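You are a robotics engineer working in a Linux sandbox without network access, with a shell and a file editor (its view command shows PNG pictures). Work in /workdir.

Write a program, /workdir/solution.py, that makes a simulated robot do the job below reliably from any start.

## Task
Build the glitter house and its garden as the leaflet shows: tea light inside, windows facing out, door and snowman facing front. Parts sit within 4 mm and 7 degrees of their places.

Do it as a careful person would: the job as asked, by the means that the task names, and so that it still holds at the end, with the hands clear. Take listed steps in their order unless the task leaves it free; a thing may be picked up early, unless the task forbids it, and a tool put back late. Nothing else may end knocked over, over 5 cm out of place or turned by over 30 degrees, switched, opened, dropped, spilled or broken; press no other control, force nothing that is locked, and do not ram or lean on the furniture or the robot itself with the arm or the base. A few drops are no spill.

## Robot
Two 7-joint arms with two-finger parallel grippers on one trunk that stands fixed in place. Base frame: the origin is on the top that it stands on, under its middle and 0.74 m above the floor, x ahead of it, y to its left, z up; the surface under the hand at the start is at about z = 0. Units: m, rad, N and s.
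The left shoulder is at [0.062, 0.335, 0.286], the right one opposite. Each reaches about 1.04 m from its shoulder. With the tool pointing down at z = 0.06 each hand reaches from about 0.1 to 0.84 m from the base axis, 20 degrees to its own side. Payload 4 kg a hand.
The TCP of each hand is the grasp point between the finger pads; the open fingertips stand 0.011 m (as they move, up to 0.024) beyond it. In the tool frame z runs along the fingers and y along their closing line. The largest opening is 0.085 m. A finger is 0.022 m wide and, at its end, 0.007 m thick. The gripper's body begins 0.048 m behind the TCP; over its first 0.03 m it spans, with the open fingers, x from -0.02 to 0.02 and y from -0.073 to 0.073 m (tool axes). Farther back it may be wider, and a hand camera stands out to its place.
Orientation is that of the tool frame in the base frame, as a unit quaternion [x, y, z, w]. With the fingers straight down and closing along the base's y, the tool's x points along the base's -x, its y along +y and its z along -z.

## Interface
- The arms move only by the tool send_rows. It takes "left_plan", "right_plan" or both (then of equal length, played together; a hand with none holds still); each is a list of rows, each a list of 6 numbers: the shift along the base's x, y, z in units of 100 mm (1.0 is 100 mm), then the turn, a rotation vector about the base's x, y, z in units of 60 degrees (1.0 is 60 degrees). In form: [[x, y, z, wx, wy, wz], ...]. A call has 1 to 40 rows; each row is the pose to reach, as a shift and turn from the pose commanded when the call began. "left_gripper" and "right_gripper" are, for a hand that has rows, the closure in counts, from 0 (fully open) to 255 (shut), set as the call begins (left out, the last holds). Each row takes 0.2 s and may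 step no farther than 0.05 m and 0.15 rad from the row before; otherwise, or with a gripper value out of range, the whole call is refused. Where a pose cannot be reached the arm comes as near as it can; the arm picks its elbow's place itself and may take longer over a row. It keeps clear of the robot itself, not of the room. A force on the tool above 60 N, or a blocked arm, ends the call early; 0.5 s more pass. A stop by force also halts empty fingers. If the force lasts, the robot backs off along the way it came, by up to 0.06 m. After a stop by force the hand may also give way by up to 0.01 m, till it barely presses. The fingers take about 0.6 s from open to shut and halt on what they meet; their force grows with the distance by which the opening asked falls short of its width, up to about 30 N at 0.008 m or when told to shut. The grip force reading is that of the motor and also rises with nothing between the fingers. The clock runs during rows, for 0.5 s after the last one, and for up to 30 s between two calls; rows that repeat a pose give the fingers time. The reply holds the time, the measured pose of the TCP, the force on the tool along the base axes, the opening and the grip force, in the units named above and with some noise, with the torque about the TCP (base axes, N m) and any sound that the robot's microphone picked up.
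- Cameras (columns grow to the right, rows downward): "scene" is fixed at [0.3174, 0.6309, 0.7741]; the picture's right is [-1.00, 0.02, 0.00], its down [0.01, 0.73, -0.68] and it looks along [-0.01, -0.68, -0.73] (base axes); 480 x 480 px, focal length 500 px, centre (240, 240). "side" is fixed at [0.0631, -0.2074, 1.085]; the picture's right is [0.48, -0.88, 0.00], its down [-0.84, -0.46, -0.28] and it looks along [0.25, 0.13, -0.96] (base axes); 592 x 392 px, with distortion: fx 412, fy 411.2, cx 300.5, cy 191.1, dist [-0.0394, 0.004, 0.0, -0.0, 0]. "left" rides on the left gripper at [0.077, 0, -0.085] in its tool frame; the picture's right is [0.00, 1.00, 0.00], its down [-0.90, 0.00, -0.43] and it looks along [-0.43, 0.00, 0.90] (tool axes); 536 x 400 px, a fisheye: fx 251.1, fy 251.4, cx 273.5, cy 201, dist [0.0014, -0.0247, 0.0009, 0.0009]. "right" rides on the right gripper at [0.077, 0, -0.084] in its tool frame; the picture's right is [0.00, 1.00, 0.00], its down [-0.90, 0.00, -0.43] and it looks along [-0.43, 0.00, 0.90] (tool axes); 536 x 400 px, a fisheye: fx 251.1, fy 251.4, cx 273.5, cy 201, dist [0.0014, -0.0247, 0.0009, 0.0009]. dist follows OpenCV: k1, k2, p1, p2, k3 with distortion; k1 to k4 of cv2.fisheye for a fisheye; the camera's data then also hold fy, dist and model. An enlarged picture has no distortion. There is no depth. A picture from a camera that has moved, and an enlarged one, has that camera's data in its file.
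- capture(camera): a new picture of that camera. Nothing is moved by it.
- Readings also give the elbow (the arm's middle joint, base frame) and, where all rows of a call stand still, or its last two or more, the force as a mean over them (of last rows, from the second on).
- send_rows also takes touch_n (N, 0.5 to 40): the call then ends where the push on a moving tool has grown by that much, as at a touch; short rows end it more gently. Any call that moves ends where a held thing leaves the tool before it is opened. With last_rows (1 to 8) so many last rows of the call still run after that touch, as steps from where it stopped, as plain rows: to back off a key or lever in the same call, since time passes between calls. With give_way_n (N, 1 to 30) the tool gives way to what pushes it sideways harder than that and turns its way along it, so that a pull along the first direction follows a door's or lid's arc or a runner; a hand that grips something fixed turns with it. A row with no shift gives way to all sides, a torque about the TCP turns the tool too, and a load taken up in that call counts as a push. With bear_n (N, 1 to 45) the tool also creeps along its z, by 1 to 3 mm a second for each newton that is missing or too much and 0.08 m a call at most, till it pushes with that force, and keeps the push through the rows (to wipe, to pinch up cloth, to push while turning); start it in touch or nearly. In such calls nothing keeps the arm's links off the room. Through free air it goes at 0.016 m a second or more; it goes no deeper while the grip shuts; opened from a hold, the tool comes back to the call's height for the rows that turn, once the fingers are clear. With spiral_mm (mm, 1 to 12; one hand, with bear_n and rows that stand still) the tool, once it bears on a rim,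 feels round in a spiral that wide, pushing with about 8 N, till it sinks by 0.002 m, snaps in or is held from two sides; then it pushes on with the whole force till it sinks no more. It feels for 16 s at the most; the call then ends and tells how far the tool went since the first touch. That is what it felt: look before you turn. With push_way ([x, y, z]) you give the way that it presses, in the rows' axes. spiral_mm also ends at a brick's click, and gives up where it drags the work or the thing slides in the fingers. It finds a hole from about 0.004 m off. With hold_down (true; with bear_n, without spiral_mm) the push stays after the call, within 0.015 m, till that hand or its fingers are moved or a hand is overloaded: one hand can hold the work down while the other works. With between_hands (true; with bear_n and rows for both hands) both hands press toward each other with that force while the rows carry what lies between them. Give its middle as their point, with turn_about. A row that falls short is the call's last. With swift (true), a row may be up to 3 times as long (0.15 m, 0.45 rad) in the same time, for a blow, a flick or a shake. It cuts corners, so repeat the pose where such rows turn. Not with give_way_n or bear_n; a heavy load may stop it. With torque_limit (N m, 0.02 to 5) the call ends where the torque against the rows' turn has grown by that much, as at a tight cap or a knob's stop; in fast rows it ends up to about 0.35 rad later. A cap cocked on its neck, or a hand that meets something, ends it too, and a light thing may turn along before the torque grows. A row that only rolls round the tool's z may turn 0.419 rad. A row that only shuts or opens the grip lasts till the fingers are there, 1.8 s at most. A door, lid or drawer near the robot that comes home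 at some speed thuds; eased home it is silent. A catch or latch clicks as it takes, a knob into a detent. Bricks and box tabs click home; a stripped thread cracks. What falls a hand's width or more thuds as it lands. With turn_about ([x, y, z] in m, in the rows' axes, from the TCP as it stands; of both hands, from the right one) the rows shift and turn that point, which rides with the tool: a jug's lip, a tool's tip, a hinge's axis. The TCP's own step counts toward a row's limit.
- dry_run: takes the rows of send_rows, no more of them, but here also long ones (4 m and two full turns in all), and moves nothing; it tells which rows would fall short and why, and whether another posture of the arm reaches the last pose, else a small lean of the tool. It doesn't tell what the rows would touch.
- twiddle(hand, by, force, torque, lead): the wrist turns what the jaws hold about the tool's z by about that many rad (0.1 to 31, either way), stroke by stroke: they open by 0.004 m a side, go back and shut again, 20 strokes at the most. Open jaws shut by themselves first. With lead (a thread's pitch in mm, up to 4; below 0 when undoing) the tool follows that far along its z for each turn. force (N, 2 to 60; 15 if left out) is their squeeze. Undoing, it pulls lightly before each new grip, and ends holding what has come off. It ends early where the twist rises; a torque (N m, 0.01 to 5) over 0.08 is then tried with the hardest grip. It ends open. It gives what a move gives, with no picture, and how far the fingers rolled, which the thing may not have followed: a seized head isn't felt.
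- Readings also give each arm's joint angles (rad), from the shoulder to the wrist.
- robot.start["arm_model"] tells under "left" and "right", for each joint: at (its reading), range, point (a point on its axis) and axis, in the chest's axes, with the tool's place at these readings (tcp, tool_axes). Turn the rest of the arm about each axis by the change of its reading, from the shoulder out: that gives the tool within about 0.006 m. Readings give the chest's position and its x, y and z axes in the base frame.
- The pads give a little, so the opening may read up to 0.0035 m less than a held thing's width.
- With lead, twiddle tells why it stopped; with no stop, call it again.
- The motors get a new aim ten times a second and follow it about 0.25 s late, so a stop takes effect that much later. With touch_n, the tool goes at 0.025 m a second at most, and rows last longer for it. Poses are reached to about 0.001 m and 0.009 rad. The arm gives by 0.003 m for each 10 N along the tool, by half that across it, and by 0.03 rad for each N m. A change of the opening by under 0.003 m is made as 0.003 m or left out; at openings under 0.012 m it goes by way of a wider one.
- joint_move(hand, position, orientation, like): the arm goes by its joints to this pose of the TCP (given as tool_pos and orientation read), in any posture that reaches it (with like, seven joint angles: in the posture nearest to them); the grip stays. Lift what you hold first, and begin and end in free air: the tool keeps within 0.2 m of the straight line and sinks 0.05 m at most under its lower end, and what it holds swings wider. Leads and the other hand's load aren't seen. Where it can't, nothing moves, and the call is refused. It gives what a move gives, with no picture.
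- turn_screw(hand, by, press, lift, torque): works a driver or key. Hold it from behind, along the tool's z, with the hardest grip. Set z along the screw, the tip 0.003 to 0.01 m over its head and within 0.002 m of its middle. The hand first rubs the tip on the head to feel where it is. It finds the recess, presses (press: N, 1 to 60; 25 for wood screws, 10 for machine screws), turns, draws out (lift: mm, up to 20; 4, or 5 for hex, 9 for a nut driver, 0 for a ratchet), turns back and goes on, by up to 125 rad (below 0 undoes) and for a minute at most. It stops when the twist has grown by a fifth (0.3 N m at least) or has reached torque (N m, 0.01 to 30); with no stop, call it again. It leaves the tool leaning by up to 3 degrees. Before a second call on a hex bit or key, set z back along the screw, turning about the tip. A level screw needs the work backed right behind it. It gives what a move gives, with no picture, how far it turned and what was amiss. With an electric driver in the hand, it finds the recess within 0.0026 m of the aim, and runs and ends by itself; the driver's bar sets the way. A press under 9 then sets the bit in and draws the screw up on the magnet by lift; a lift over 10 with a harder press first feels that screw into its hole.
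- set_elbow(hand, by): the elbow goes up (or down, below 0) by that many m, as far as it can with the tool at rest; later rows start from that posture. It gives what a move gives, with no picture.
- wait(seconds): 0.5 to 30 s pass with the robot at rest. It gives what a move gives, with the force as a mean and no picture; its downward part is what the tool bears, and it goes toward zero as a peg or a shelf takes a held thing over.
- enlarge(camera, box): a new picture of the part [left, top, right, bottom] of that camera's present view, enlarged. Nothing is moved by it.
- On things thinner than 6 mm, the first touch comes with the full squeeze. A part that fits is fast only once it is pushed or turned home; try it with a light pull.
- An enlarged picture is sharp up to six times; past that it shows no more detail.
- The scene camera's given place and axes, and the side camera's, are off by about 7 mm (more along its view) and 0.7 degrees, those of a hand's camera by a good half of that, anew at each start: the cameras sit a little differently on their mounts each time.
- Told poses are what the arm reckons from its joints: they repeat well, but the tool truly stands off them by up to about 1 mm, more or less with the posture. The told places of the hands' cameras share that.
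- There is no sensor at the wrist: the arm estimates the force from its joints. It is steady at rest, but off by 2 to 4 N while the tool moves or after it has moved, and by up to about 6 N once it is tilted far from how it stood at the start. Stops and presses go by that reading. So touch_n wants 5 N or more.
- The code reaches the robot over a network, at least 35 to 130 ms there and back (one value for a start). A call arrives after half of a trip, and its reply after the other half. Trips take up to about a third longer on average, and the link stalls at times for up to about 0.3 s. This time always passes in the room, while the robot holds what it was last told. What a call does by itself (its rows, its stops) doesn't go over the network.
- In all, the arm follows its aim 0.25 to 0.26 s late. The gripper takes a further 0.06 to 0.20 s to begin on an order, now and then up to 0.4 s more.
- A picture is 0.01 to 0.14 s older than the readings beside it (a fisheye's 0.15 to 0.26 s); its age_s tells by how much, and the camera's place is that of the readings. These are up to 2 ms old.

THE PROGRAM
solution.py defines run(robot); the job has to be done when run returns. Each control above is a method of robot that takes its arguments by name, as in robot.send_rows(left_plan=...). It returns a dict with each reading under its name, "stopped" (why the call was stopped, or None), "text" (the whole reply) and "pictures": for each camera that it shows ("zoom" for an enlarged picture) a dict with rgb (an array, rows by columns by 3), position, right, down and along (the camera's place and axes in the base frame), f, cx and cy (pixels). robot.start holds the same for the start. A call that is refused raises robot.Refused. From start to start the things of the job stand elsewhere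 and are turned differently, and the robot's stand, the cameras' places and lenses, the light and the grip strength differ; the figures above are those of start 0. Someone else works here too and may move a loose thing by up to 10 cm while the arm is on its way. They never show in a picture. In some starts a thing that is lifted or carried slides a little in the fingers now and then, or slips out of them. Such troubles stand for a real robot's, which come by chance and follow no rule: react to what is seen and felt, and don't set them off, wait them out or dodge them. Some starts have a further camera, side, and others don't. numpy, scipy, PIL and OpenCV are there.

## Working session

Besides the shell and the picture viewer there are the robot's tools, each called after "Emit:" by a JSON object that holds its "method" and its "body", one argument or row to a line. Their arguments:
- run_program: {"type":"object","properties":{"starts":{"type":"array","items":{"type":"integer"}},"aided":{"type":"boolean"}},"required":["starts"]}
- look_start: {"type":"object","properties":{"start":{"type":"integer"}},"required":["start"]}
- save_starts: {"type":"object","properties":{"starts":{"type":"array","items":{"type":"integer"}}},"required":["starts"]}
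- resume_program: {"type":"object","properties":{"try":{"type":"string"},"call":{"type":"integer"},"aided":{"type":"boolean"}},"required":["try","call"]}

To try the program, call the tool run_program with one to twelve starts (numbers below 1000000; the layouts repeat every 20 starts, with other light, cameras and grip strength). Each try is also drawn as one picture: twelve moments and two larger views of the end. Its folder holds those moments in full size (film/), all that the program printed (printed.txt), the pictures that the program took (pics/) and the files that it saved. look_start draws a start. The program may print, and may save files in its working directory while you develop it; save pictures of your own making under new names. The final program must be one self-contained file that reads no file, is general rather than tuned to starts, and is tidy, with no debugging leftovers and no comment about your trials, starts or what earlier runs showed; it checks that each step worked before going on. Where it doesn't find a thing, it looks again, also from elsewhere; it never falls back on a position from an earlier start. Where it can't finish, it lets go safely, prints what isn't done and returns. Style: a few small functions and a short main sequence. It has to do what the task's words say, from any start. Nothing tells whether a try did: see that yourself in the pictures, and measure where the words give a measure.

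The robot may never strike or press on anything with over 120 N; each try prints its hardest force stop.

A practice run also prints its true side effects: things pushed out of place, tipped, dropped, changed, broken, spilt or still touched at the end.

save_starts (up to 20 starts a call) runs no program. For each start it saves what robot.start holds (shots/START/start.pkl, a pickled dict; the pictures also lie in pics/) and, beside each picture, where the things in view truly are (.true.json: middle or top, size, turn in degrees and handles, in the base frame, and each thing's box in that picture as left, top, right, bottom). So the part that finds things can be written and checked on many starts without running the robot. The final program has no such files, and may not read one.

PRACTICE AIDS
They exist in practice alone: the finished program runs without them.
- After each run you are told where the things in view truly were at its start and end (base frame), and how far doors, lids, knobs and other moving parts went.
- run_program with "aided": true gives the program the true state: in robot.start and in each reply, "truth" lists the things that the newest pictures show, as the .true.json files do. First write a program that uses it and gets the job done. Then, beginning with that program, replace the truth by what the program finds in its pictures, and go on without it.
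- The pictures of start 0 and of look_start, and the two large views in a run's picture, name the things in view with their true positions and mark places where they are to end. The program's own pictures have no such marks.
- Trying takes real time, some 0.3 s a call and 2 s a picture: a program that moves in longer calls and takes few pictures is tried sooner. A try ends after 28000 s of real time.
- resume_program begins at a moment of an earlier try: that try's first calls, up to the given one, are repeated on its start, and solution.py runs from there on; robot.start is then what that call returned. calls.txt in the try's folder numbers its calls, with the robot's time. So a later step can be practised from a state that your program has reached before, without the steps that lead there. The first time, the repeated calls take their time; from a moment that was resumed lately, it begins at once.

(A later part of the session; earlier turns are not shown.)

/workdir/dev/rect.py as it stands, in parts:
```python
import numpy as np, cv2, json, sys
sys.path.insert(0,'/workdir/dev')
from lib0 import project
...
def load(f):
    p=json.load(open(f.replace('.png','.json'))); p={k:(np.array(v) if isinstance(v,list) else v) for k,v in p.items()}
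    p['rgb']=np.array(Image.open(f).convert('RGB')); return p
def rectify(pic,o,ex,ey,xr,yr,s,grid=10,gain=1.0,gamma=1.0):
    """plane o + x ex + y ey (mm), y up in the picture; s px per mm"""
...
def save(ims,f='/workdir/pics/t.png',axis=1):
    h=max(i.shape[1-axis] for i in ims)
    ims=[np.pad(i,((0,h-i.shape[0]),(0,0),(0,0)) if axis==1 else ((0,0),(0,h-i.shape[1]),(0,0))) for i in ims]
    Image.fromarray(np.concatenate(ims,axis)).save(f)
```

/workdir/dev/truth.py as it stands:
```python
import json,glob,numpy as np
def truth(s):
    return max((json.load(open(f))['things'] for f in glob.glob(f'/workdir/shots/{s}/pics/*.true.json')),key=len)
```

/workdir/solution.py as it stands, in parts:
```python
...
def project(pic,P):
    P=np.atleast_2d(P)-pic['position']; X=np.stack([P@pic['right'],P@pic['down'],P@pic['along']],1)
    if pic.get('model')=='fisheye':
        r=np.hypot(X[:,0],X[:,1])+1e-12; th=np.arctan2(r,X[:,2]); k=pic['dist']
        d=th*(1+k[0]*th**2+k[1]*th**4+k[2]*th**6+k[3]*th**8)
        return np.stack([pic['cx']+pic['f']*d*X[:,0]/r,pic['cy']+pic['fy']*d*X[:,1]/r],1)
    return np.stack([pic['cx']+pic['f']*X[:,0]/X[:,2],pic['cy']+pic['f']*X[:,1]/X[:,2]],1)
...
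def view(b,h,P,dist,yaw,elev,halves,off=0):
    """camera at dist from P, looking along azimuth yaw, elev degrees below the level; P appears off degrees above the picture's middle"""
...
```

Emit:
{"method": "run_program", "body": {
  "starts": [7,8],
  "aided": true
}}

```text
start 7: the program ran to its end; ended at 40 s after 20 calls; force stops 0; side effects: house roof is still touched; picture: runs/008_start7/film.png
truly, at the start (base frame, m): snowy base middle [0.309, 0.018, 0.013], turned -90.0 degrees; battery tea light middle [0.258, 0.213, 0.037], turned 19.0 degrees; door wall middle [0.367, 0.351, 0.066], turned -86.0 degrees; back wall middle [0.423, 0.355, 0.066], turned -86.0 degrees; side wall middle [0.378, 0.24, 0.042], turned -86.0 degrees; side wall middle [0.43, 0.243, 0.042], turned -86.0 degrees; house roof middle [0.404, -0.351, 0.059], turned -152.0 degrees; green tree half middle [0.253, -0.227, 0.057], turned -90.0 degrees; teal tree half middle [0.365, -0.227, 0.057], turned -90.0 degrees; green tree half middle [0.309, -0.227, 0.057], turned -90.0 degrees; teal tree half middle [0.421, -0.227, 0.057], turned -90.0 degrees; picket fence middle [0.256, 0.344, 0.029], turned -86.0 degrees; picket fence middle [0.311, 0.348, 0.029], turned -86.0 degrees; snowman body middle [0.285, -0.443, 0.025], turned 152.0 degrees; snowman head middle [0.178, -0.4, 0.015], turned 128.0 degrees; street lamp middle [0.263, -0.383, 0.053], turned -90.0 degrees
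truly, at the end (base frame, m): snowy base middle [0.309, 0.018, 0.013], turned -90.0 degrees; battery tea light middle [0.258, 0.213, 0.037], turned 19.0 degrees; door wall middle [0.367, 0.351, 0.066], turned -86.0 degrees; back wall middle [0.423, 0.355, 0.066], turned -86.0 degrees; side wall middle [0.378, 0.24, 0.042], turned -86.0 degrees; side wall middle [0.43, 0.243, 0.042], turned -86.0 degrees; house roof middle [0.372, -0.099, 0.233], turned -90.0 degrees; green tree half middle [0.253, -0.227, 0.057], turned -90.0 degrees; teal tree half middle [0.365, -0.227, 0.057], turned -90.0 degrees; green tree half middle [0.309, -0.227, 0.057], turned -90.0 degrees; teal tree half middle [0.421, -0.227, 0.057], turned -90.0 degrees; picket fence middle [0.256, 0.344, 0.029], turned -86.0 degrees; picket fence middle [0.311, 0.348, 0.029], turned -86.0 degrees; snowman body middle [0.285, -0.443, 0.025], turned 152.0 degrees; snowman head middle [0.178, -0.4, 0.015], turned 128.0 degrees; street lamp middle [0.263, -0.383, 0.053], turned -90.0 degrees
 grip pos [0.389, -0.3677, 0.105] F [0.8, -2.07, -0.13] M [0.34, 0.0, 0.09] gap 0.0195 gf 32.0 
 lift pos [0.389, -0.3676, 0.1255] F [-1.64, -1.04, 1.81] M [0.2, -0.16, 0.01] gap 0.0195 gf 31.5

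start 8: the program ran to its end; ended at 104 s after 57 calls; force stops 0; side effects: none; picture: runs/008_start8/film.png
truly, at the start (base frame, m): snowy base middle [0.348, 0.043, 0.013], turned -81.0 degrees; battery tea light middle [0.247, 0.281, 0.037], turned 158.0 degrees; door wall middle [0.377, 0.389, 0.066], turned -95.0 degrees; back wall middle [0.433, 0.384, 0.066], turned -95.0 degrees; side wall middle [0.371, 0.277, 0.042], turned -95.0 degrees; side wall middle [0.423, 0.272, 0.042], turned -95.0 degrees; house roof middle [0.361, -0.355, 0.049], turned -86.0 degrees; green tree half middle [0.249, -0.183, 0.057], turned -86.0 degrees; teal tree half middle [0.361, -0.176, 0.057], turned -86.0 degrees; green tree half middle [0.305, -0.179, 0.057], turned -86.0 degrees; teal tree half middle [0.417, -0.172, 0.057], turned -86.0 degrees; picket fence middle [0.267, 0.399, 0.029], turned -95.0 degrees; picket fence middle [0.322, 0.394, 0.029], turned -95.0 degrees; snowman body middle [0.157, -0.094, 0.025], turned -70.0 degrees; snowman head middle [0.194, -0.016, 0.015], turned -27.0 degrees; street lamp middle [0.269, -0.338, 0.053], turned -86.0 degrees
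truly, at the end (base frame, m): snowy base middle [0.348, 0.043, 0.013], turned -81.0 degrees; battery tea light middle [0.247, 0.281, 0.037], turned 158.0 degrees; door wall middle [0.377, 0.389, 0.066], turned -95.0 degrees; back wall middle [0.433, 0.384, 0.066], turned -95.0 degrees; side wall middle [0.371, 0.277, 0.042], turned -95.0 degrees; side wall middle [0.423, 0.272, 0.042], turned -95.0 degrees; house roof middle [0.361, -0.355, 0.049], turned -86.0 degrees; green tree half middle [0.249, -0.183, 0.057], turned -86.0 degrees; teal tree half middle [0.361, -0.176, 0.057], turned -86.0 degrees; green tree half middle [0.305, -0.179, 0.057], turned -86.0 degrees; teal tree half middle [0.417, -0.172, 0.057], turned -86.0 degrees; picket fence middle [0.267, 0.399, 0.029], turned -95.0 degrees; picket fence middle [0.322, 0.394, 0.029], turned -95.0 degrees; snowman body middle [0.157, -0.093, 0.025], turned -69.0 degrees; snowman head middle [0.194, -0.015, 0.015], turned -27.0 degrees; street lamp middle [0.269, -0.338, 0.053], turned -86.0 degrees
{'name': 'snowman body', 'centre': [0.157, -0.094, 0.025], 'size': [0.03, 0.03, 0.049], 'yaw': -70.0, 'tilt': 0, 'foot_top_z': [0.0, 0.049]}
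 grip pos [0.1564, -0.0947, 0.0454] F [-0.27, 0.47, 1.5] M [-0.06, 0.14, 0.1] gap 0.0301 gf 22.7 
 lift pos [0.1567, -0.0942, 0.0658] F [-0.46, 0.27, 0.82] M [-0.02, -0.01, -0.08] gap 0.0301 gf 22.7 
{'name': 'snowman head', 'centre': [0.194, -0.016, 0.015], 'size': [0.024, 0.024, 0.03], 'yaw': -27.0, 'tilt': 0, 'foot_top_z': [0.0, 0.03]}
 grip pos [0.194, -0.0168, 0.0469] F [0.22, 0.75, 2.14] M [-0.16, 0.24, 0.15] gap 0.0148 gf 22.7 
 lift pos [0.1944, -0.0166, 0.0663] F [0.66, 0.46, 0.69] M [0.0, 0.05, 0.04] gap 0.0148 gf 22.9
```

```bash
cd /workdir; python3 -c "
import sys,glob; sys.path.insert(0,'dev')
from rect import *
a=sorted(glob.glob('runs/008_start7/pics/*zoom.png')); b=sorted(glob.glob('runs/008_start8/pics/*zoom.png'))
Q=np.array([0.38,-0.12,0.28]); ex=[1,0,0];ez=[0,0,1]
def raw(f,n=330): return cv2.resize(np.clip(255*(np.array(Image.open(f).convert('RGB'))/255.)**0.7,0,255).astype(np.uint8)[::-1,::-1],(n,n),interpolation=cv2.INTER_AREA)
r1=[rectify(load(a[1]),Q,ex,ez,(-85,45),(-105,0),4.5,gamma=0.7),rectify(load(a[3]),Q+[0,0.02,-0.055],ex,ez,(-60,60),(-85,45),4,gamma=0.7),rectify(load(b[4]),Q,ex,ez,(-22,22),(-55,0),9,grid=5,gamma=0.7),rectify(load(b[12]),Q,ex,ez,(-22,22),(-55,0),9,grid=5,gamma=0.7)]
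r2=[raw(b[i],320) for i in (0,3,5,6,7,8)]
r3=[raw(b[i],320) for i in (9,10,11,13,1,2)]
save(r1,'pics/a.png');save(r2,'pics/b.png');save(r3,'pics/c.png')
save([np.array(Image.open(f'pics/{k}.png')) for k in 'abc'],axis=0)
"
```

```text
(no output)
```

View /workdir/pics/t.png

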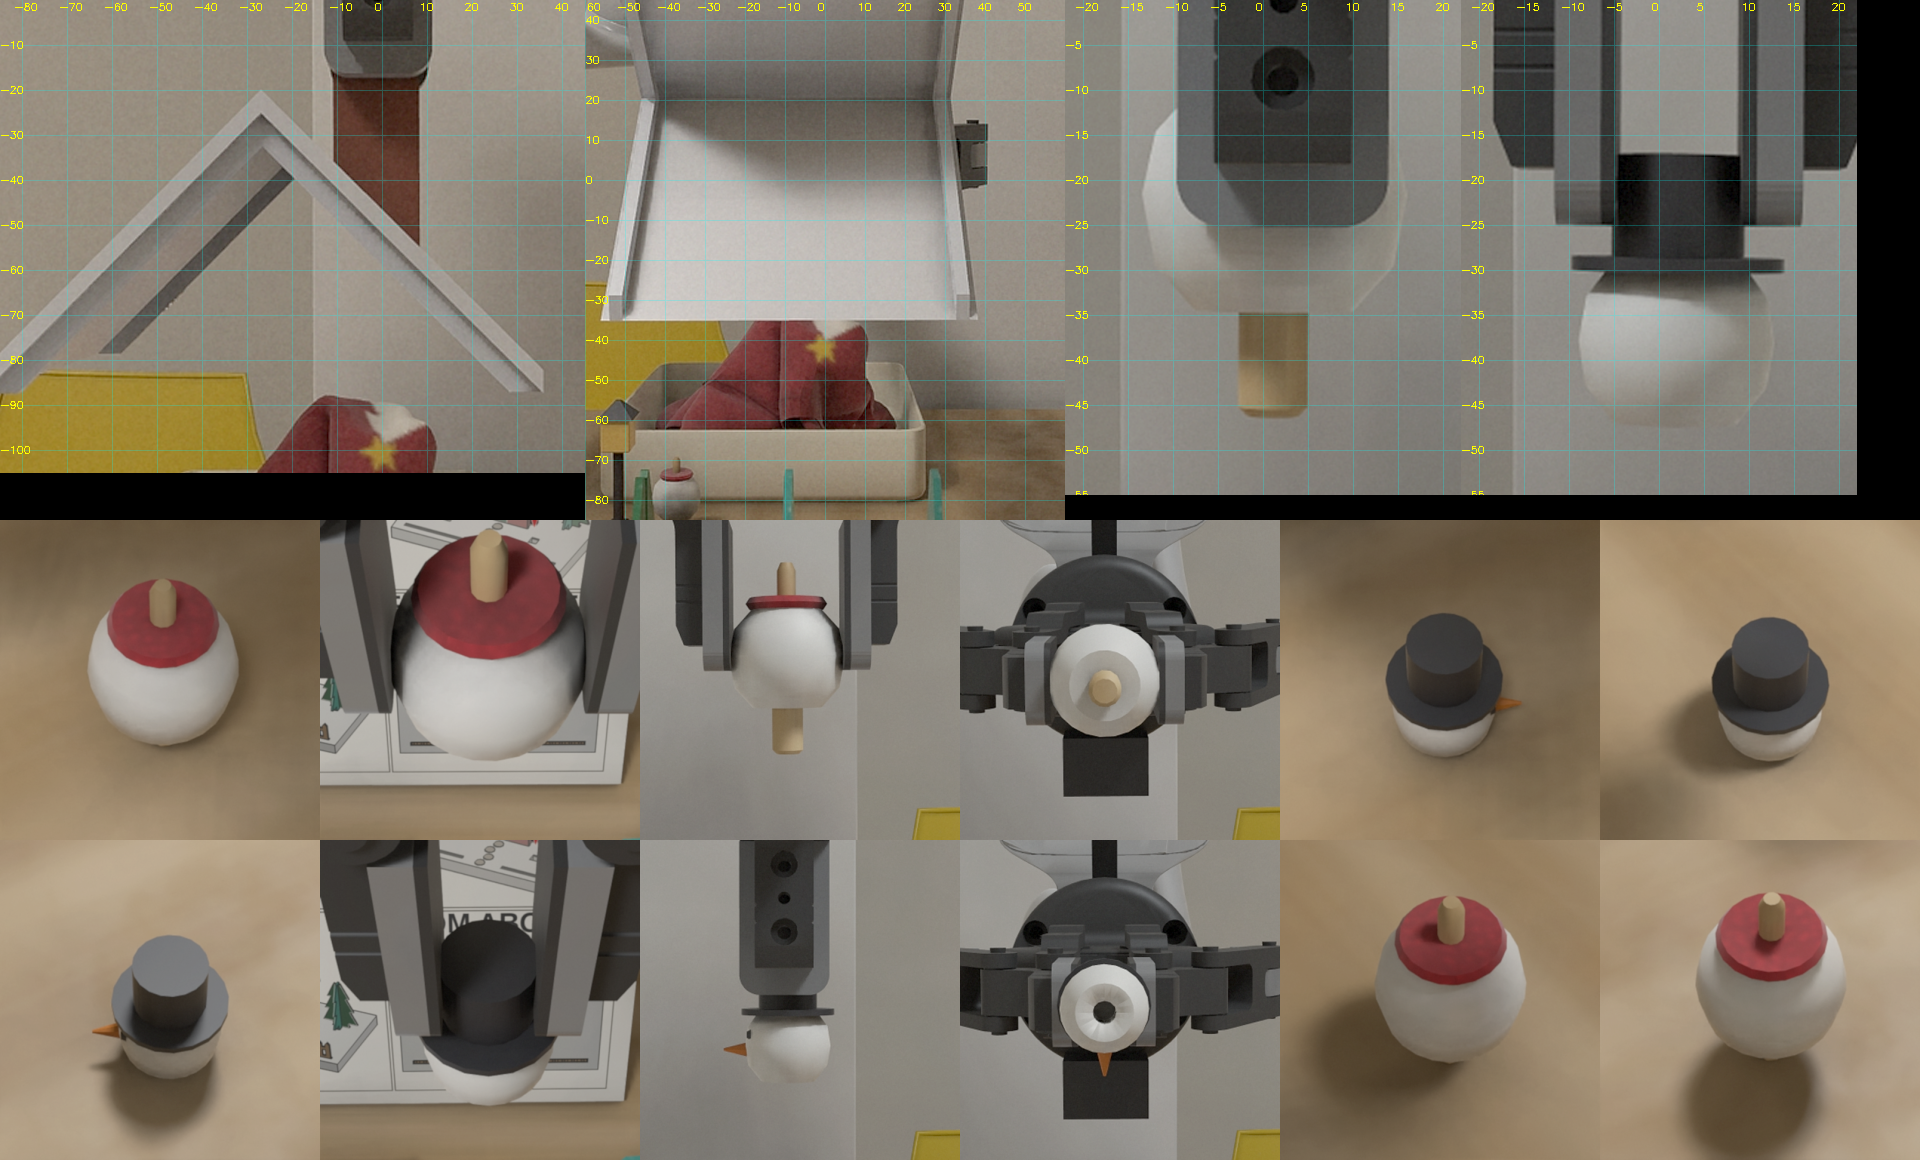

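```bash
mkdir -p /workdir/src; cd /workdir
cat > src/a_geometry.py <<'EOF'
"""Builds the glitter house and its garden in the leaflet's order.

Every thing is modelled as a few convex solids. The hand cameras find the things by matching these models
to their pictures, and grips and paths are chosen by testing a model of the hand against them.
Lengths are in mm, angles in degrees unless said otherwise, poses are 4 x 4 matrices.
"""
import itertools
from functools import lru_cache

import cv2
import numpy as np
from numpy.linalg import inv, norm
from scipy.spatial import ConvexHull
from scipy.spatial.transform import Rotation

UP = np.array([0.0, 0.0, 1.0])


class Trouble(Exception):
    """A step did not work out."""


# ---------------------------------------------------------------- geometry

def frame(position, rotation=np.eye(3)):
    T = np.eye(4)
    T[:3, :3], T[:3, 3] = rotation, position
    return T


def pose(x=0, y=0, z=0, yaw=0, pitch=0, roll=0):
    return frame((x, y, z), Rotation.from_euler("ZYX", (yaw, pitch, roll), degrees=True).as_matrix())


def nudge(d):
    """The pose of a shift d[:3] and a rotation vector d[3:]."""
    return frame(d[:3], cv2.Rodrigues(np.radians(d[3:]))[0])


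def shifted(T, by):
    return frame(T[:3, 3] + by, T[:3, :3])


def moved(T, points):
    return points @ T[:3, :3].T + T[:3, 3]


def unit(v):
    return v / (norm(v, axis=-1, keepdims=True) + 1e-12)


def angle(a, b):
    return np.degrees(np.arccos(np.clip(np.sum(a * b, axis=-1), -1, 1)))


def turn_between(A, B):
    return np.degrees(Rotation.from_matrix(A[:3, :3].T @ B[:3, :3]).magnitude())


def box(xs, ys, zs):
    return np.array(list(itertools.product(xs, ys, zs)), float)


def plate(outline, ys=(-1.5, 1.5)):
    return np.array([(x, y, z) for x, z in outline for y in ys], float)


def lathe(profile, sides=18, at=(0, 0)):
    turns = np.arange(sides) * 2 * np.pi / sides
    return np.array([(at[0] + r * np.cos(t), at[1] + r * np.sin(t), z) for r, z in profile for t in turns])


def mirrored(points):
    return points * (-1, 1, 1)


def rod(a, b, radius):
    along = unit(np.subtract(b, a))
    side = unit(np.cross(along, (0.31, 0.83, 0.46)))
    ring = lathe([(radius, 0)], 10) @ np.array([side, np.cross(along, side), along])
    return np.vstack([ring + a, ring + b])


class Solid:
    """A convex body of one colour, as the planes of its faces."""

    def __init__(self, colour, corners):
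        self.colour, self.corners, self.hull = colour, corners, ConvexHull(corners)
        _, first = np.unique(np.round(self.hull.equations, 4), axis=0, return_index=True)
        self.planes = self.hull.equations[first]
        self.middle = (corners.min(0) + corners.max(0)) / 2
        self.radius = norm(corners - self.middle, axis=1).max()

    def distance(self, points):
        return (points @ self.planes[:, :3].T + self.planes[:, 3]).max(1)

    def edge_points(self, spacing):
        """Rows of: point, direction, and the normals of the two faces that meet there."""
        rows, normals = [], self.hull.equations[:, :3]
        for i, corners in enumerate(self.hull.simplices):
            for k, j in enumerate(self.hull.neighbors[i]):
                a, b = self.corners[np.delete(corners, k)]
                if j > i and normals[i] @ normals[j] < 0.9999 and norm(b - a) > 0.5:
                    n = max(1, round(norm(b - a) / spacing))
                    rows += [[*(a + (b - a) * (s + 0.5) / n), *unit(b - a), *normals[i], *normals[j]] for s in range(n)]
        return np.array(rows)

    def face_points(self, spacing):
        """Rows of: point and normal, spread evenly over the surface."""
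        a, b, c = self.corners[self.hull.simplices].transpose(1, 0, 2)
        area = np.cumsum(norm(np.cross(b - a, c - a), axis=1) / 2)
        k = np.arange(max(1, round(area[-1] / spacing ** 2)))
        face = np.searchsorted(area, (k + 0.5) / len(k) * area[-1])
        u, v = np.sqrt(k * 0.7548777 % 1)[:, None], (k * 0.5698403 % 1)[:, None]
        return np.hstack([(1 - u) * a[face] + u * (1 - v) * b[face] + u * v * c[face], self.hull.equations[face, :3]])


class Shape:
    """Solids that make up one thing, with points on its outer faces and edges."""

    def __init__(self, pieces, spacing=None):
        self.solids = [Solid(colour, corners) for colour, corners in pieces]
        self.corners = np.vstack([s.corners for s in self.solids])
        self.middle = (self.corners.min(0) + self.corners.max(0)) / 2
        self.radius = norm(self.corners - self.middle, axis=1).max()
        if spacing:
            faces = [self.outside(s.face_points(spacing), s, 0.03) for s in self.solids]
            self.faces, self.spacing = np.vstack(faces), spacing
            self.colours = np.concatenate([np.full(len(f), s.colour) for f, s in zip(faces, self.solids)])
            self.edges = np.vstack([self.outside(s.edge_points(spacing / 2), s, -0.2) for s in self.solids])
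            self.cloud = np.vstack([self.faces[:, :3], self.edges[::2, :3], self.corners])

    def outside(self, rows, own, margin):
        for solid in self.solids:
            if solid is not own and len(rows):
                rows = rows[solid.distance(rows[:, :3]) > margin]
        return rows

    def distance(self, points):
        return np.min([s.distance(points) for s in self.solids], axis=0)


class Thing:
    def __init__(self, name, shape, T=None):
        self.name, self.shape, self.T = name, shape, T

    def middle(self):
        return moved(self.T, self.shape.middle)

    def cloud(self):
        return moved(self.T, self.shape.cloud)


def cast(origin, rays, things):
    """First hits of unit rays: their distance, colour and normal."""
    reach, colour, normal = np.full(len(rays), np.inf), np.full(len(rays), UNKNOWN), np.zeros((len(rays), 3))

    def passing(o, d, body):
        to = body.middle - o
        return np.flatnonzero(d @ to > np.sqrt(to @ to - body.radius ** 2) if to @ to > body.radius ** 2 else np.ones(len(d)))

    for thing in things:
        o, d = moved(inv(thing.T), origin), rays @ thing.T[:3, :3]
        near = passing(o, d, thing.shape)
        for solid in thing.shape.solids if len(near) else ():
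            k = near[passing(o, d[near], solid)]
            if len(k):
                slope = d[k] @ solid.planes[:, :3].T + 1e-12
                t = -(solid.planes[:, :3] @ o + solid.planes[:, 3]) / slope
                entries = np.where(slope < 0, t, -np.inf)
                entry = entries.max(1)
                hit = (entry < np.where(slope > 0, t, np.inf).min(1)) & (entry > 0) & (entry < reach[k])
                reach[k[hit]], colour[k[hit]] = entry[hit], solid.colour
                normal[k[hit]] = solid.planes[entries[hit].argmax(1), :3] @ thing.T[:3, :3].T
    return reach, colour, normal

EOF
cat > src/b_models.py <<'EOF'

# ---------------------------------------------------------------- the kit

WHITE, CREAM, RED, BRICK, GREEN, TEAL, BLACK, AMBER, BROWN, WOOD, STONE, SLOT, ROBOT, UNKNOWN = range(14)

BASE_TOP, RACK_TOP, SLOT_FLOOR = 20.0, 18.0, 7.0
GABLE = [(-45, 0), (45, 0), (45, 74), (0, 119), (-45, 74)]


def patch(colour, x, y, dx, dy, z):
    return colour, box((x - dx / 2, x + dx / 2), (y - dy / 2, y + dy / 2), (z, z + 0.02))


def base_shape():
    slots = [(0, -2, 90.6, 3.6), (0, 66, 90.6, 3.6), (-42.5, 32, 3.6, 60.6), (42.5, 32, 3.6, 60.6),
             (-100, 40, 26.6, 3.6), (-100, 40, 3.6, 26.6), (100, 34, 26.6, 3.6), (100, 34, 3.6, 26.6),
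             (-78, -70, 90.6, 3.6), (78, -70, 90.6, 3.6), (-72, -30, 8.6, 8.6), (68, -28, 10.6, 10.6)]
    stones = [(3, -18, 7.2), (-3, -36, 6.6), (3.5, -54, 6.9), (-3, -72, 6.3)]
    return Shape([(WHITE, box((-140, 140), (-85, 85), (0, BASE_TOP))), (WHITE, lathe([(23.4, 20), (23.4, 26)], 24, (0, 32)))]
                 + [patch(SLOT, *s, BASE_TOP) for s in slots]
                 + [(STONE, lathe([(r, 20), (r, 20.02)], 18, (x, y))) for x, y, r in stones], 5)


def wall_shape(outline, windows, extras=()):
    panes = [(AMBER, box((x - w / 2, x + w / 2), (-1.52, -1.5), (z - w / 2, z + w / 2))) for x, z, w in windows]
    return Shape([(CREAM, plate(outline, (-1.48, 1.5))), (RED, plate(outline, (-1.5, -1.48))), *panes, *extras], 3)


def tree_shape(colour, slot_from_top):
    tiers = [(0, 13, 22, 13), (22, 29, 48, 17), (48, 23.5, 52, 21.7), (52, 21.7, 74, 12), (74, 18, 102, 5.5)]
    pieces = []
    for z0, w0, z1, w1 in tiers:
        if (z0 >= 52) == slot_from_top:
            half = plate([(1.8, z0), (w0, z0), (w1, z1), (1.8, z1)])
            pieces += [half, mirrored(half)]
        else:
            pieces.append(plate([(-w0, z0), (w0, z0), (w1, z1), (-w1, z1)]))
    return Shape([(colour, p) for p in pieces], 3)


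def fence_shape():
    pickets = [plate([(x - 4, 18), (x + 4, 18), (x + 4, 41), (x, 46), (x - 4, 41)]) for x in np.linspace(-41, 41, 7)]
    rails = [box((-45, 45), (-1.5, 1.5), zs) for zs in ((0, 18), (31, 37))]
    return Shape([(BROWN, p) for p in pickets + rails], 3)


def roof_shape():
    slope = plate([(0, 52), (52, 0), (52, 4.2), (0, 56.2)], (-44, 44))
    ribs = [plate([(0, 46.5), (46.5, 0), (52, 0), (0, 52)], ys) for ys in ((-42, -39), (39, 42))]
    halves = [(WHITE, p) for half in [slope] + ribs for p in (half, mirrored(half))]
    return Shape(halves + [(BRICK, plate([(13, 43.2), (31, 25.2), (31, 78), (13, 78)], (-1, 17))),
                           (WHITE, box((12, 32), (-2, 18), (78, 81)))], 3)


def lamp_shape():
    def square(*levels):
        return np.vstack([box((-h, h), (-h, h), (z,)) for h, z in levels])
    return Shape([(BLACK, square((5, 0), (5, 26))), (BLACK, square((2.5, 26), (2.5, 67))),
                  (AMBER, square((8, 67), (8, 83))), (BLACK, square((10, 83), (10, 84), (2, 93)))], 2)


def tea_light_shape():
    return Shape([(CREAM, lathe([(18.3, 0), (19, 0.7), (19, 17.3), (18.3, 18)], 24)),
                  (AMBER, lathe([(2.5, 18), (4.5, 23), (3.8, 29), (1, 37)], 10))], 2)


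def body_shape():
    return Shape([(WOOD, lathe([(3, 0), (4, 1), (4, 11.5)], 12)), (WOOD, lathe([(2.5, 40), (2.5, 47), (1.6, 49)], 12)),
                  (WHITE, lathe([(9.8, 11.5), (13.8, 17.5), (15, 24), (13.8, 30.5), (9.5, 37)])),
                  (RED, lathe([(10.8, 37), (10, 40)]))], 1.6)


def head_shape():
    return Shape([(WHITE, lathe([(6.5, 0), (10, 4), (11, 9), (10.3, 13.5), (8.3, 17.2)])),
                  (BLACK, lathe([(12, 17.2), (12, 19)])), (BLACK, lathe([(7.5, 19), (7.5, 30)])),
                  (AMBER, moved(pose(z=9, roll=90), lathe([(2, 10.5), (0.3, 17)], 8)))], 1.4)

EOF
cat > src/c_vision.py <<'EOF'

# ---------------------------------------------------------------- seeing

# For each colour: log(R/G) and log(B/G) under white light, their spread, and the range of its brightness against the base's.
COLOURS = {
    WHITE: (0.03, -0.04, 0.11, 0.36, 9), CREAM: (0.07, -0.14, 0.11, 0.36, 9), RED: (1.25, 0.05, 0.42, 0.05, 9),
    BRICK: (0.72, -0.17, 0.17, 0.05, 0.7), GREEN: (-0.5, -0.6, 0.27, 0.03, 9), TEAL: (-0.6, -0.15, 0.25, 0.03, 9),
    BLACK: (0.03, -0.02, 0.14, 0.01, 0.40), AMBER: (0.42, -0.9, 0.22, 0.2, 9), BROWN: (0.31, -0.50, 0.12, 0.05, 0.6),
    WOOD: (0.34, -0.42, 0.18, 0.05, 9), STONE: (0.11, -0.15, 0.12, 0.15, 0.75), SLOT: (0.03, -0.04, 0.2, 0.01, 0.62),
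}
COLOUR_TABLE = np.array([COLOURS.get(c, (0, 0, 99, 1e-3, 99)) for c in range(UNKNOWN + 1)], np.float32)


def likeness(rgb, colour):
    """How well white-balanced pixels fit a colour, from 0 to 1."""
    u, v, spread, darkest, brightest = np.moveaxis(COLOUR_TABLE[colour], -1, 0)
    r, g, b = np.moveaxis(np.log(rgb + 0.03), -1, 0)
    light = np.log(rgb.mean(-1) + 1e-3)
    beyond = np.maximum(0, np.maximum(np.log(darkest) - light, light - np.log(brightest)))
    return np.exp(-0.5 * (((r - g - u) ** 2 + (b - g - v) ** 2) / spread ** 2) ** 2 - 0.5 * (beyond / 0.15) ** 2)


class View:
    """A picture without distortion, the pose of its camera and the robot's parts that may show in it."""

    def __init__(self, picture, correction=np.eye(4), white=(200, 200, 200), robot_parts=(), stop=0):
        axes = Rotation.from_matrix(np.column_stack([picture[k] for k in ("right", "down", "along")]))
        self.told = frame(np.array(picture["position"]) * 1000, axes.as_matrix())
        self.T = self.told @ correction
        self.f, self.centre = picture["f"], np.array([picture["cx"], picture["cy"]])
        self.raw, self.white, self.robot_parts, self.stop = picture["rgb"], white, list(robot_parts), stop
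        self.size = np.array(self.raw.shape[1::-1])

    def rgb(self, blur):
        return cv2.GaussianBlur(self.raw.astype(np.float32), (0, 0), blur) / np.float32(self.white)

    def project(self, points):
        local = (points - self.T[:3, 3]) @ self.T[:3, :3]
        return local[..., :2] / np.maximum(local[..., 2:], 1e-3) * self.f + self.centre

    def rays(self, pixels):
        return unit(np.column_stack([(pixels - self.centre) / self.f, np.ones(len(pixels))]) @ self.T[:3, :3].T)

    def shows(self, pixels, border=0):
        return ((pixels >= border) & (pixels <= self.size - 1 - border)).all(-1)

    def scale(self, point):
        """Pixels to a mm at a point."""
        return self.f / max((point - self.T[:3, 3]) @ self.T[:3, 2], 30)


def visible_edges(view, thing, scene, most):
    """Points on the thing's edges that should show in the view, their normals in the picture, and the colours on both sides."""
    eye, rows = view.T[:3, 3], thing.shape.edges
    to_eye = moved(inv(thing.T), eye) - rows[:, :3]
    first, second = (np.sum(rows[:, k:k + 3] * to_eye, axis=1) > 0 for k in (6, 9))
    rows = rows[(first != second) | (first & (np.sum(rows[:, 6:9] * rows[:, 9:], axis=1) < 0.75))]
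    rows = rows[view.shows(view.project(moved(thing.T, rows[:, :3])), 6)]
    rows = rows[np.random.default_rng(0).permutation(len(rows))[:most]]
    points = moved(thing.T, rows[:, :3])
    pixels = view.project(points)
    normals = unit(view.project(moved(thing.T, rows[:, :3] + 0.1 * rows[:, 3:6])) - pixels)[:, ::-1] * (1, -1)
    rays = view.rays(np.vstack([pixels, pixels - 1.5 * normals, pixels + 1.5 * normals]))
    reach, colour, facing = (np.split(a, 3) for a in cast(eye, rays, [*scene, *view.robot_parts]))
    distance = norm(points - eye, axis=1)
    apart = np.abs(np.minimum(reach[1], 1e4) - np.minimum(reach[2], 1e4)) > 8
    keep = (reach[0] > distance - 0.8) & ((colour[1] != colour[2]) | (np.sum(facing[1] * facing[2], axis=1) < 0.75) | apart)
    for side in (1, 2):
        keep &= (colour[side] != ROBOT) | (reach[side] > distance + 5)
    return rows[keep, :3], pixels[keep], normals[keep], colour[1][keep], colour[2][keep]


def match_edges(view, thing, scene, window, most=500):
    """Looks up to window mm across each visible edge for the step in the picture that fits its colours."""
    points, pixels, normals, before, after = visible_edges(view, thing, scene, most)
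    if not len(points):
        return points, pixels, normals, np.zeros(0)
    span = max(2.0, window * view.scale(thing.middle()))
    step = max(0.5, span / 24)
    side = int(np.ceil(max(2.5, 2 * step) / step))
    offsets = np.arange(-np.ceil(span / step) - side, np.ceil(span / step) + side + 1) * step
    grid = (pixels[:, None] + normals[:, None] * offsets[:, None]).astype(np.float32)
    profile = cv2.remap(view.rgb(max(0.9, step)), grid[..., 0], grid[..., 1], cv2.INTER_CUBIC, borderMode=cv2.BORDER_REPLICATE)
    profile = np.maximum(profile, 0)
    slope = norm(np.gradient(profile, axis=1), axis=2)
    a, b = profile[:, :-2 * side], profile[:, 2 * side:]
    contrast = norm(a - b, axis=2) / (norm(a + b, axis=2) / 2 + 0.1)
    fits = np.ones_like(contrast)
    for here, own, other in ((a, before, after), (b, after, before)):
        fits *= np.where((own >= ROBOT)[:, None], 1 - 0.6 * likeness(here, other[:, None]), 0.25 + 0.75 * likeness(here, own[:, None]))
    left, mid, right = slope[:, side - 1:-side - 1], slope[:, side:-side], slope[:, side + 1:1 - side]
    quality = contrast / (contrast + 0.12) * fits * ((mid >= left) & (mid > right))
    best = (quality * np.exp(-0.5 * (offsets[side:-side] / span) ** 2)).argmax(1)
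    k = np.arange(len(points)), best
    fine = (right[k] - left[k]) / np.maximum(2 * (2 * mid[k] - left[k] - right[k]), 1e-9)
    found = offsets[side + best] + np.clip(fine, -0.5, 0.5) * step
    return points, pixels + normals * found[:, None], normals, quality[k]


def refine(views, free, scene, windows=(5, 2.5, 1.2, 0.6), loose=()):
    """Moves things, and loose cameras, till the edges of the models lie on those of the pictures.

    free: pairs of a thing and how far it may be off along and about its own axes; loose: the same for groups of views.
    Returns for each thing the share of its edges that were found where the model has them.
    """
    groups = [([thing], spread) for thing, spread in free] + list(loose)
    starts = [[member.T for member in members] for members, _ in groups]
    spread = np.concatenate([s for _, s in groups]).astype(float)
    active, x = np.flatnonzero(spread), np.zeros(len(spread))
    scene = list(scene) + [thing for thing, _ in free if thing not in scene]

    def misfit(x):
        for k, (members, _) in enumerate(groups):
            change = nudge(x[6 * k:6 * k + 6])
            for member, start in zip(members, starts[k]):
                member.T = start @ change
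        return np.concatenate([np.sum((v.project(moved(t.T, p)) - m) * n, axis=1) for v, t, (p, m, n, _) in matches])

    for window in (*windows, windows[-1]):
        matches = [(v, t, match_edges(v, t, scene, window)) for v in views for t, _ in free]
        quality = np.concatenate([m[3] for _, _, m in matches])
        scale = np.concatenate([np.full(len(m[3]), v.scale(t.middle())) for v, t, m in matches])
        error = misfit(x)
        jacobian = np.column_stack([(misfit(x + 1e-3 * np.eye(len(x))[k]) - error) / 1e-3 for k in active])
        step = np.zeros(len(active))
        for share in (1, 0.5, 0.35, 0.25, 0.25):
            tolerance = np.maximum(0.5, share * window * scale)
            weight = quality / (1 + ((error + jacobian @ step) / tolerance) ** 2) ** 2 / (tolerance + 1.5) ** 2
            step = -np.linalg.solve(jacobian.T * weight @ jacobian + np.diag(spread[active] ** -2),
                                    jacobian.T @ (weight * error) + x[active] / spread[active] ** 2)
        x[active] += step
        error = misfit(x)
    found = (np.abs(error) < np.maximum(1.0, 0.45 * scale)) & (quality > 0.1)
    owner = np.concatenate([np.full(len(m[3]), [t for t, _ in free].index(t)) for _, t, m in matches])
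    return [found[owner == k].sum() / (np.sum(owner == k) + 8) for k in range(len(free))]

EOF
cat > dev/build.py <<'EOF'
import glob,sys
src=''.join(open(f).read() for f in sorted(glob.glob('/workdir/src/*.py')))
open('/workdir/dev/sol.py','w').write(src)
extra=''.join(open(f).read() for f in sys.argv[2:])
if len(sys.argv)>1: open('/workdir/solution.py','w').write(src+extra)
EOF
cat > dev/draw.py <<'EOF'
import sys; sys.path.insert(0,'/workdir/dev')
import sol as S, numpy as np, cv2, json
from PIL import Image
def overlay(v,things,scene=None,size=None,gamma=0.75,crop=None):
    k=2; im=cv2.resize((255*(v.raw/255.)**gamma).astype(np.uint8),None,fx=k,fy=k,interpolation=cv2.INTER_CUBIC)
    for t in things:
        p,px,n,a,b=S.visible_edges(v,t,list(scene or things)+([t] if scene and t not in scene else []),4000)
        for q in px: cv2.circle(im,(int(round((q[0]*k+0.5)*16)),int(round((q[1]*k+0.5)*16))),14,(0,255,255),-1,cv2.LINE_AA,4)
    if crop is not None:
        c=v.project(crop.middle())*k; r=int(crop.shape.radius*v.scale(crop.middle())*k*1.15)
        im=cv2.getRectSubPix(im,(2*r,2*r),(float(c[0]),float(c[1])))
    im=np.ascontiguousarray(im[::-1,::-1])
    return cv2.resize(im,(size,size*im.shape[0]//im.shape[1]),interpolation=cv2.INTER_AREA) if size else im
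def sheet(ims,cols,f='/workdir/pics/t.png'):
    h=max(i.shape[0] for i in ims); w=max(i.shape[1] for i in ims); rows=-(-len(ims)//cols)
    W=np.zeros((h*rows,w*cols,3),np.uint8)
    for i,im in enumerate(ims): W[h*(i//cols):h*(i//cols)+im.shape[0],w*(i%cols):w*(i%cols)+im.shape[1]]=im
    Image.fromarray(W).save(f)
def load(f):
    p=json.load(open(f.replace('.png','.json'))); p['rgb']=np.array(Image.open(f).convert('RGB')); return p
def vec(T):
    return np.round(np.r_[T[:3,3],np.degrees(S.Rotation.from_matrix(T[:3,:3]).as_rotvec())],2)
np.set_printoptions(suppress=True,linewidth=200)
EOF
cat > dev/t_calib.py <<'EOF'
from draw import *
from truth import truth
import pickle,time
base=S.Thing('base',S.base_shape())
for s in (1,9,12,16,18,30):
    log=pickle.load(open(f'/workdir/runs/007_start{s}/log.pkl','rb')); B=truth(s%20)[0]
    for h in ('left','right'):
        vs=[S.View(l[2]) for l in log if l[0]==h and l[1]=='calib']
        base.T=S.pose(B['centre'][0]*1000,B['centre'][1]*1000,0,B['yaw'])
        px=vs[0].project(S.moved(base.T,np.array([[x,y,20] for x in (-60,60,0) for y in (-45,-50)]))).astype(int)
        white=np.median(vs[0].raw[px[:,1],px[:,0]],axis=0)
        for v in vs: v.white=white
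        t0=time.time()
        q=S.refine(vs,[(base,(20,20,0,0,0,5))],[],(12,8,4,2,1),loose=[(vs,(5,5,5,.5,.5,.5))])
        corr=S.inv(vs[0].told)@vs[0].T
        print(s,h,'white',white,'q',np.round(q,2),'base',vec(base.T)[[0,1,5]],'truth',B['centre'][:2],B['yaw'],'corr',vec(corr),round(time.time()-t0,1))
        T0=base.T; out=[]
        for v in vs:
            base.T=T0; q=S.refine([v],[(base,(5,5,5,2,2,2))],[],(2,1,.6)); d=vec(S.inv(T0)@base.T); out.append(str(d))
        if s in(1,16): print('    ',' '.join(out))
base.T=T0; sheet([overlay(v,[base],size=900) for v in (vs[1],vs[4])],2)
EOF
python3 dev/build.py; cd dev; python3 t_calib.py
```

```text
1 left white [160.5 156.  155. ] q [0.86] base [317.29 -50.63 -80.37] truth [0.318, -0.05] -80.0 corr [ 1.35 -2.93  6.75 -0.09  0.15  0.32] 0.4
     [-0.54  0.1   0.39 -0.05 -0.19  0.06] [ 0.14  0.17  0.28  0.22  0.11 -0.02] [-0.04  0.03 -0.4  -0.01 -0.18  0.03] [ 0.14 -0.3   0.05 -0.11 -0.17 -0.01] [ 0.07 -0.47 -0.67 -0.21  0.22 -0.08] [-0.04 -0.53  0.01 -0.02 -0.1   0.15]
1 right white [157.  156.5 158. ] q [0.89] base [316.55 -49.69 -80.26] truth [0.318, -0.05] -80.0 corr [ 2.75 -3.64  2.57  0.06 -0.02 -0.01] 0.4
     [ 0.13  0.74 -0.99  0.78 -0.23 -0.08] [-0.06 -0.08 -0.46 -0.17 -0.24  0.07] [ 0.38 -0.44 -0.82 -0.34 -0.09  0.09] [ 0.04 -0.03 -0.01  0.37  0.16  0.05] [ 0.52 -0.5  -1.01  0.   -0.13  0.01] [-0.04 -0.19  0.33 -0.01 -0.21 -0.03]
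9 left white [154.  168.5 180. ] q [0.87] base [ 309.43 -106.99  -74.15] truth [0.309, -0.108] -74.0 corr [-1.7   1.23  0.32  0.58 -0.19  0.02] 0.3
9 right white [172.  175.5 180. ] q [0.88] base [ 308.72 -109.    -73.69] truth [0.309, -0.108] -74.0 corr [ 2.16  1.23 -5.62  0.2   0.16  0.08] 0.3
12 left white [180.  176.  174.5] q [0.82] base [ 332.99   -4.6  -103.98] truth [0.332, -0.004] -104.0 corr [1.06 1.58 7.29 0.23 0.33 0.1 ] 0.4
12 right white [165. 157. 156.] q [0.83] base [ 331.97   -4.05 -103.35] truth [0.332, -0.004] -104.0 corr [-0.32  2.4  -5.06  0.15 -0.08 -0.17] 0.4
16 left white [166. 174. 188.] q [0.87] base [252.23  78.01 -92.91] truth [0.251, 0.078] -93.0 corr [ 0.17 -2.6  -2.65 -0.03  0.31 -0.12] 0.3
     [ 0.03  0.88 -1.5   0.88  0.03  0.13] [ 0.25  0.02  0.01  0.08 -0.12  0.01] [ 0.07 -0.16 -0.1  -0.27  0.04 -0.1 ] [ 0.04 -0.    0.13 -0.05 -0.33  0.04] [-0.56 -0.38 -0.85 -0.13  0.15 -0.09] [-0.89 -0.   -0.11  0.04 -0.12  0.09]
16 right white [166.5 167.  171. ] q [0.86] base [250.04  78.1  -92.64] truth [0.251, 0.078] -93.0 corr [-0.97 -1.92  6.63  0.2   0.33  0.07] 0.3
     [ 0.12  1.06 -1.61  0.86 -0.13 -0.1 ] [ 0.09  0.08  0.43 -0.19 -0.27 -0.  ] [-0.14 -0.1  -0.41 -0.41  0.18  0.02] [-0.01 -0.15 -0.41  0.01  0.13  0.04] [ 0.31 -0.68 -0.5  -0.31 -0.08 -0.03] [-0.43 -0.37  0.05  0.09 -0.09 -0.12]
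18 left white [166.5 161.  156.5] q [0.8] base [251.21  80.79 -91.92] truth [0.25, 0.081] -92.0 corr [-1.09 -0.73  0.81  0.25  0.02  0.07] 0.3
18 right white [159.  154.5 149.5] q [0.87] base [249.6   81.43 -91.73] truth [0.25, 0.081] -92.0 corr [-2.18  3.   -2.13  0.27 -0.12 -0.16] 0.3
30 left white [152.  148.5 150.5] q [0.84] base [320.96 -20.39 -89.26] truth [0.32, -0.021] -89.0 corr [ -1.32   2.85 -13.72  -0.01  -0.01  -0.04] 0.3
30 right white [173. 163. 167.] q [0.88] base [319.38 -21.86 -89.49] truth [0.32, -0.021] -89.0 corr [-1.32 -2.38 -3.78  0.33 -0.07 -0.25] 0.3
```

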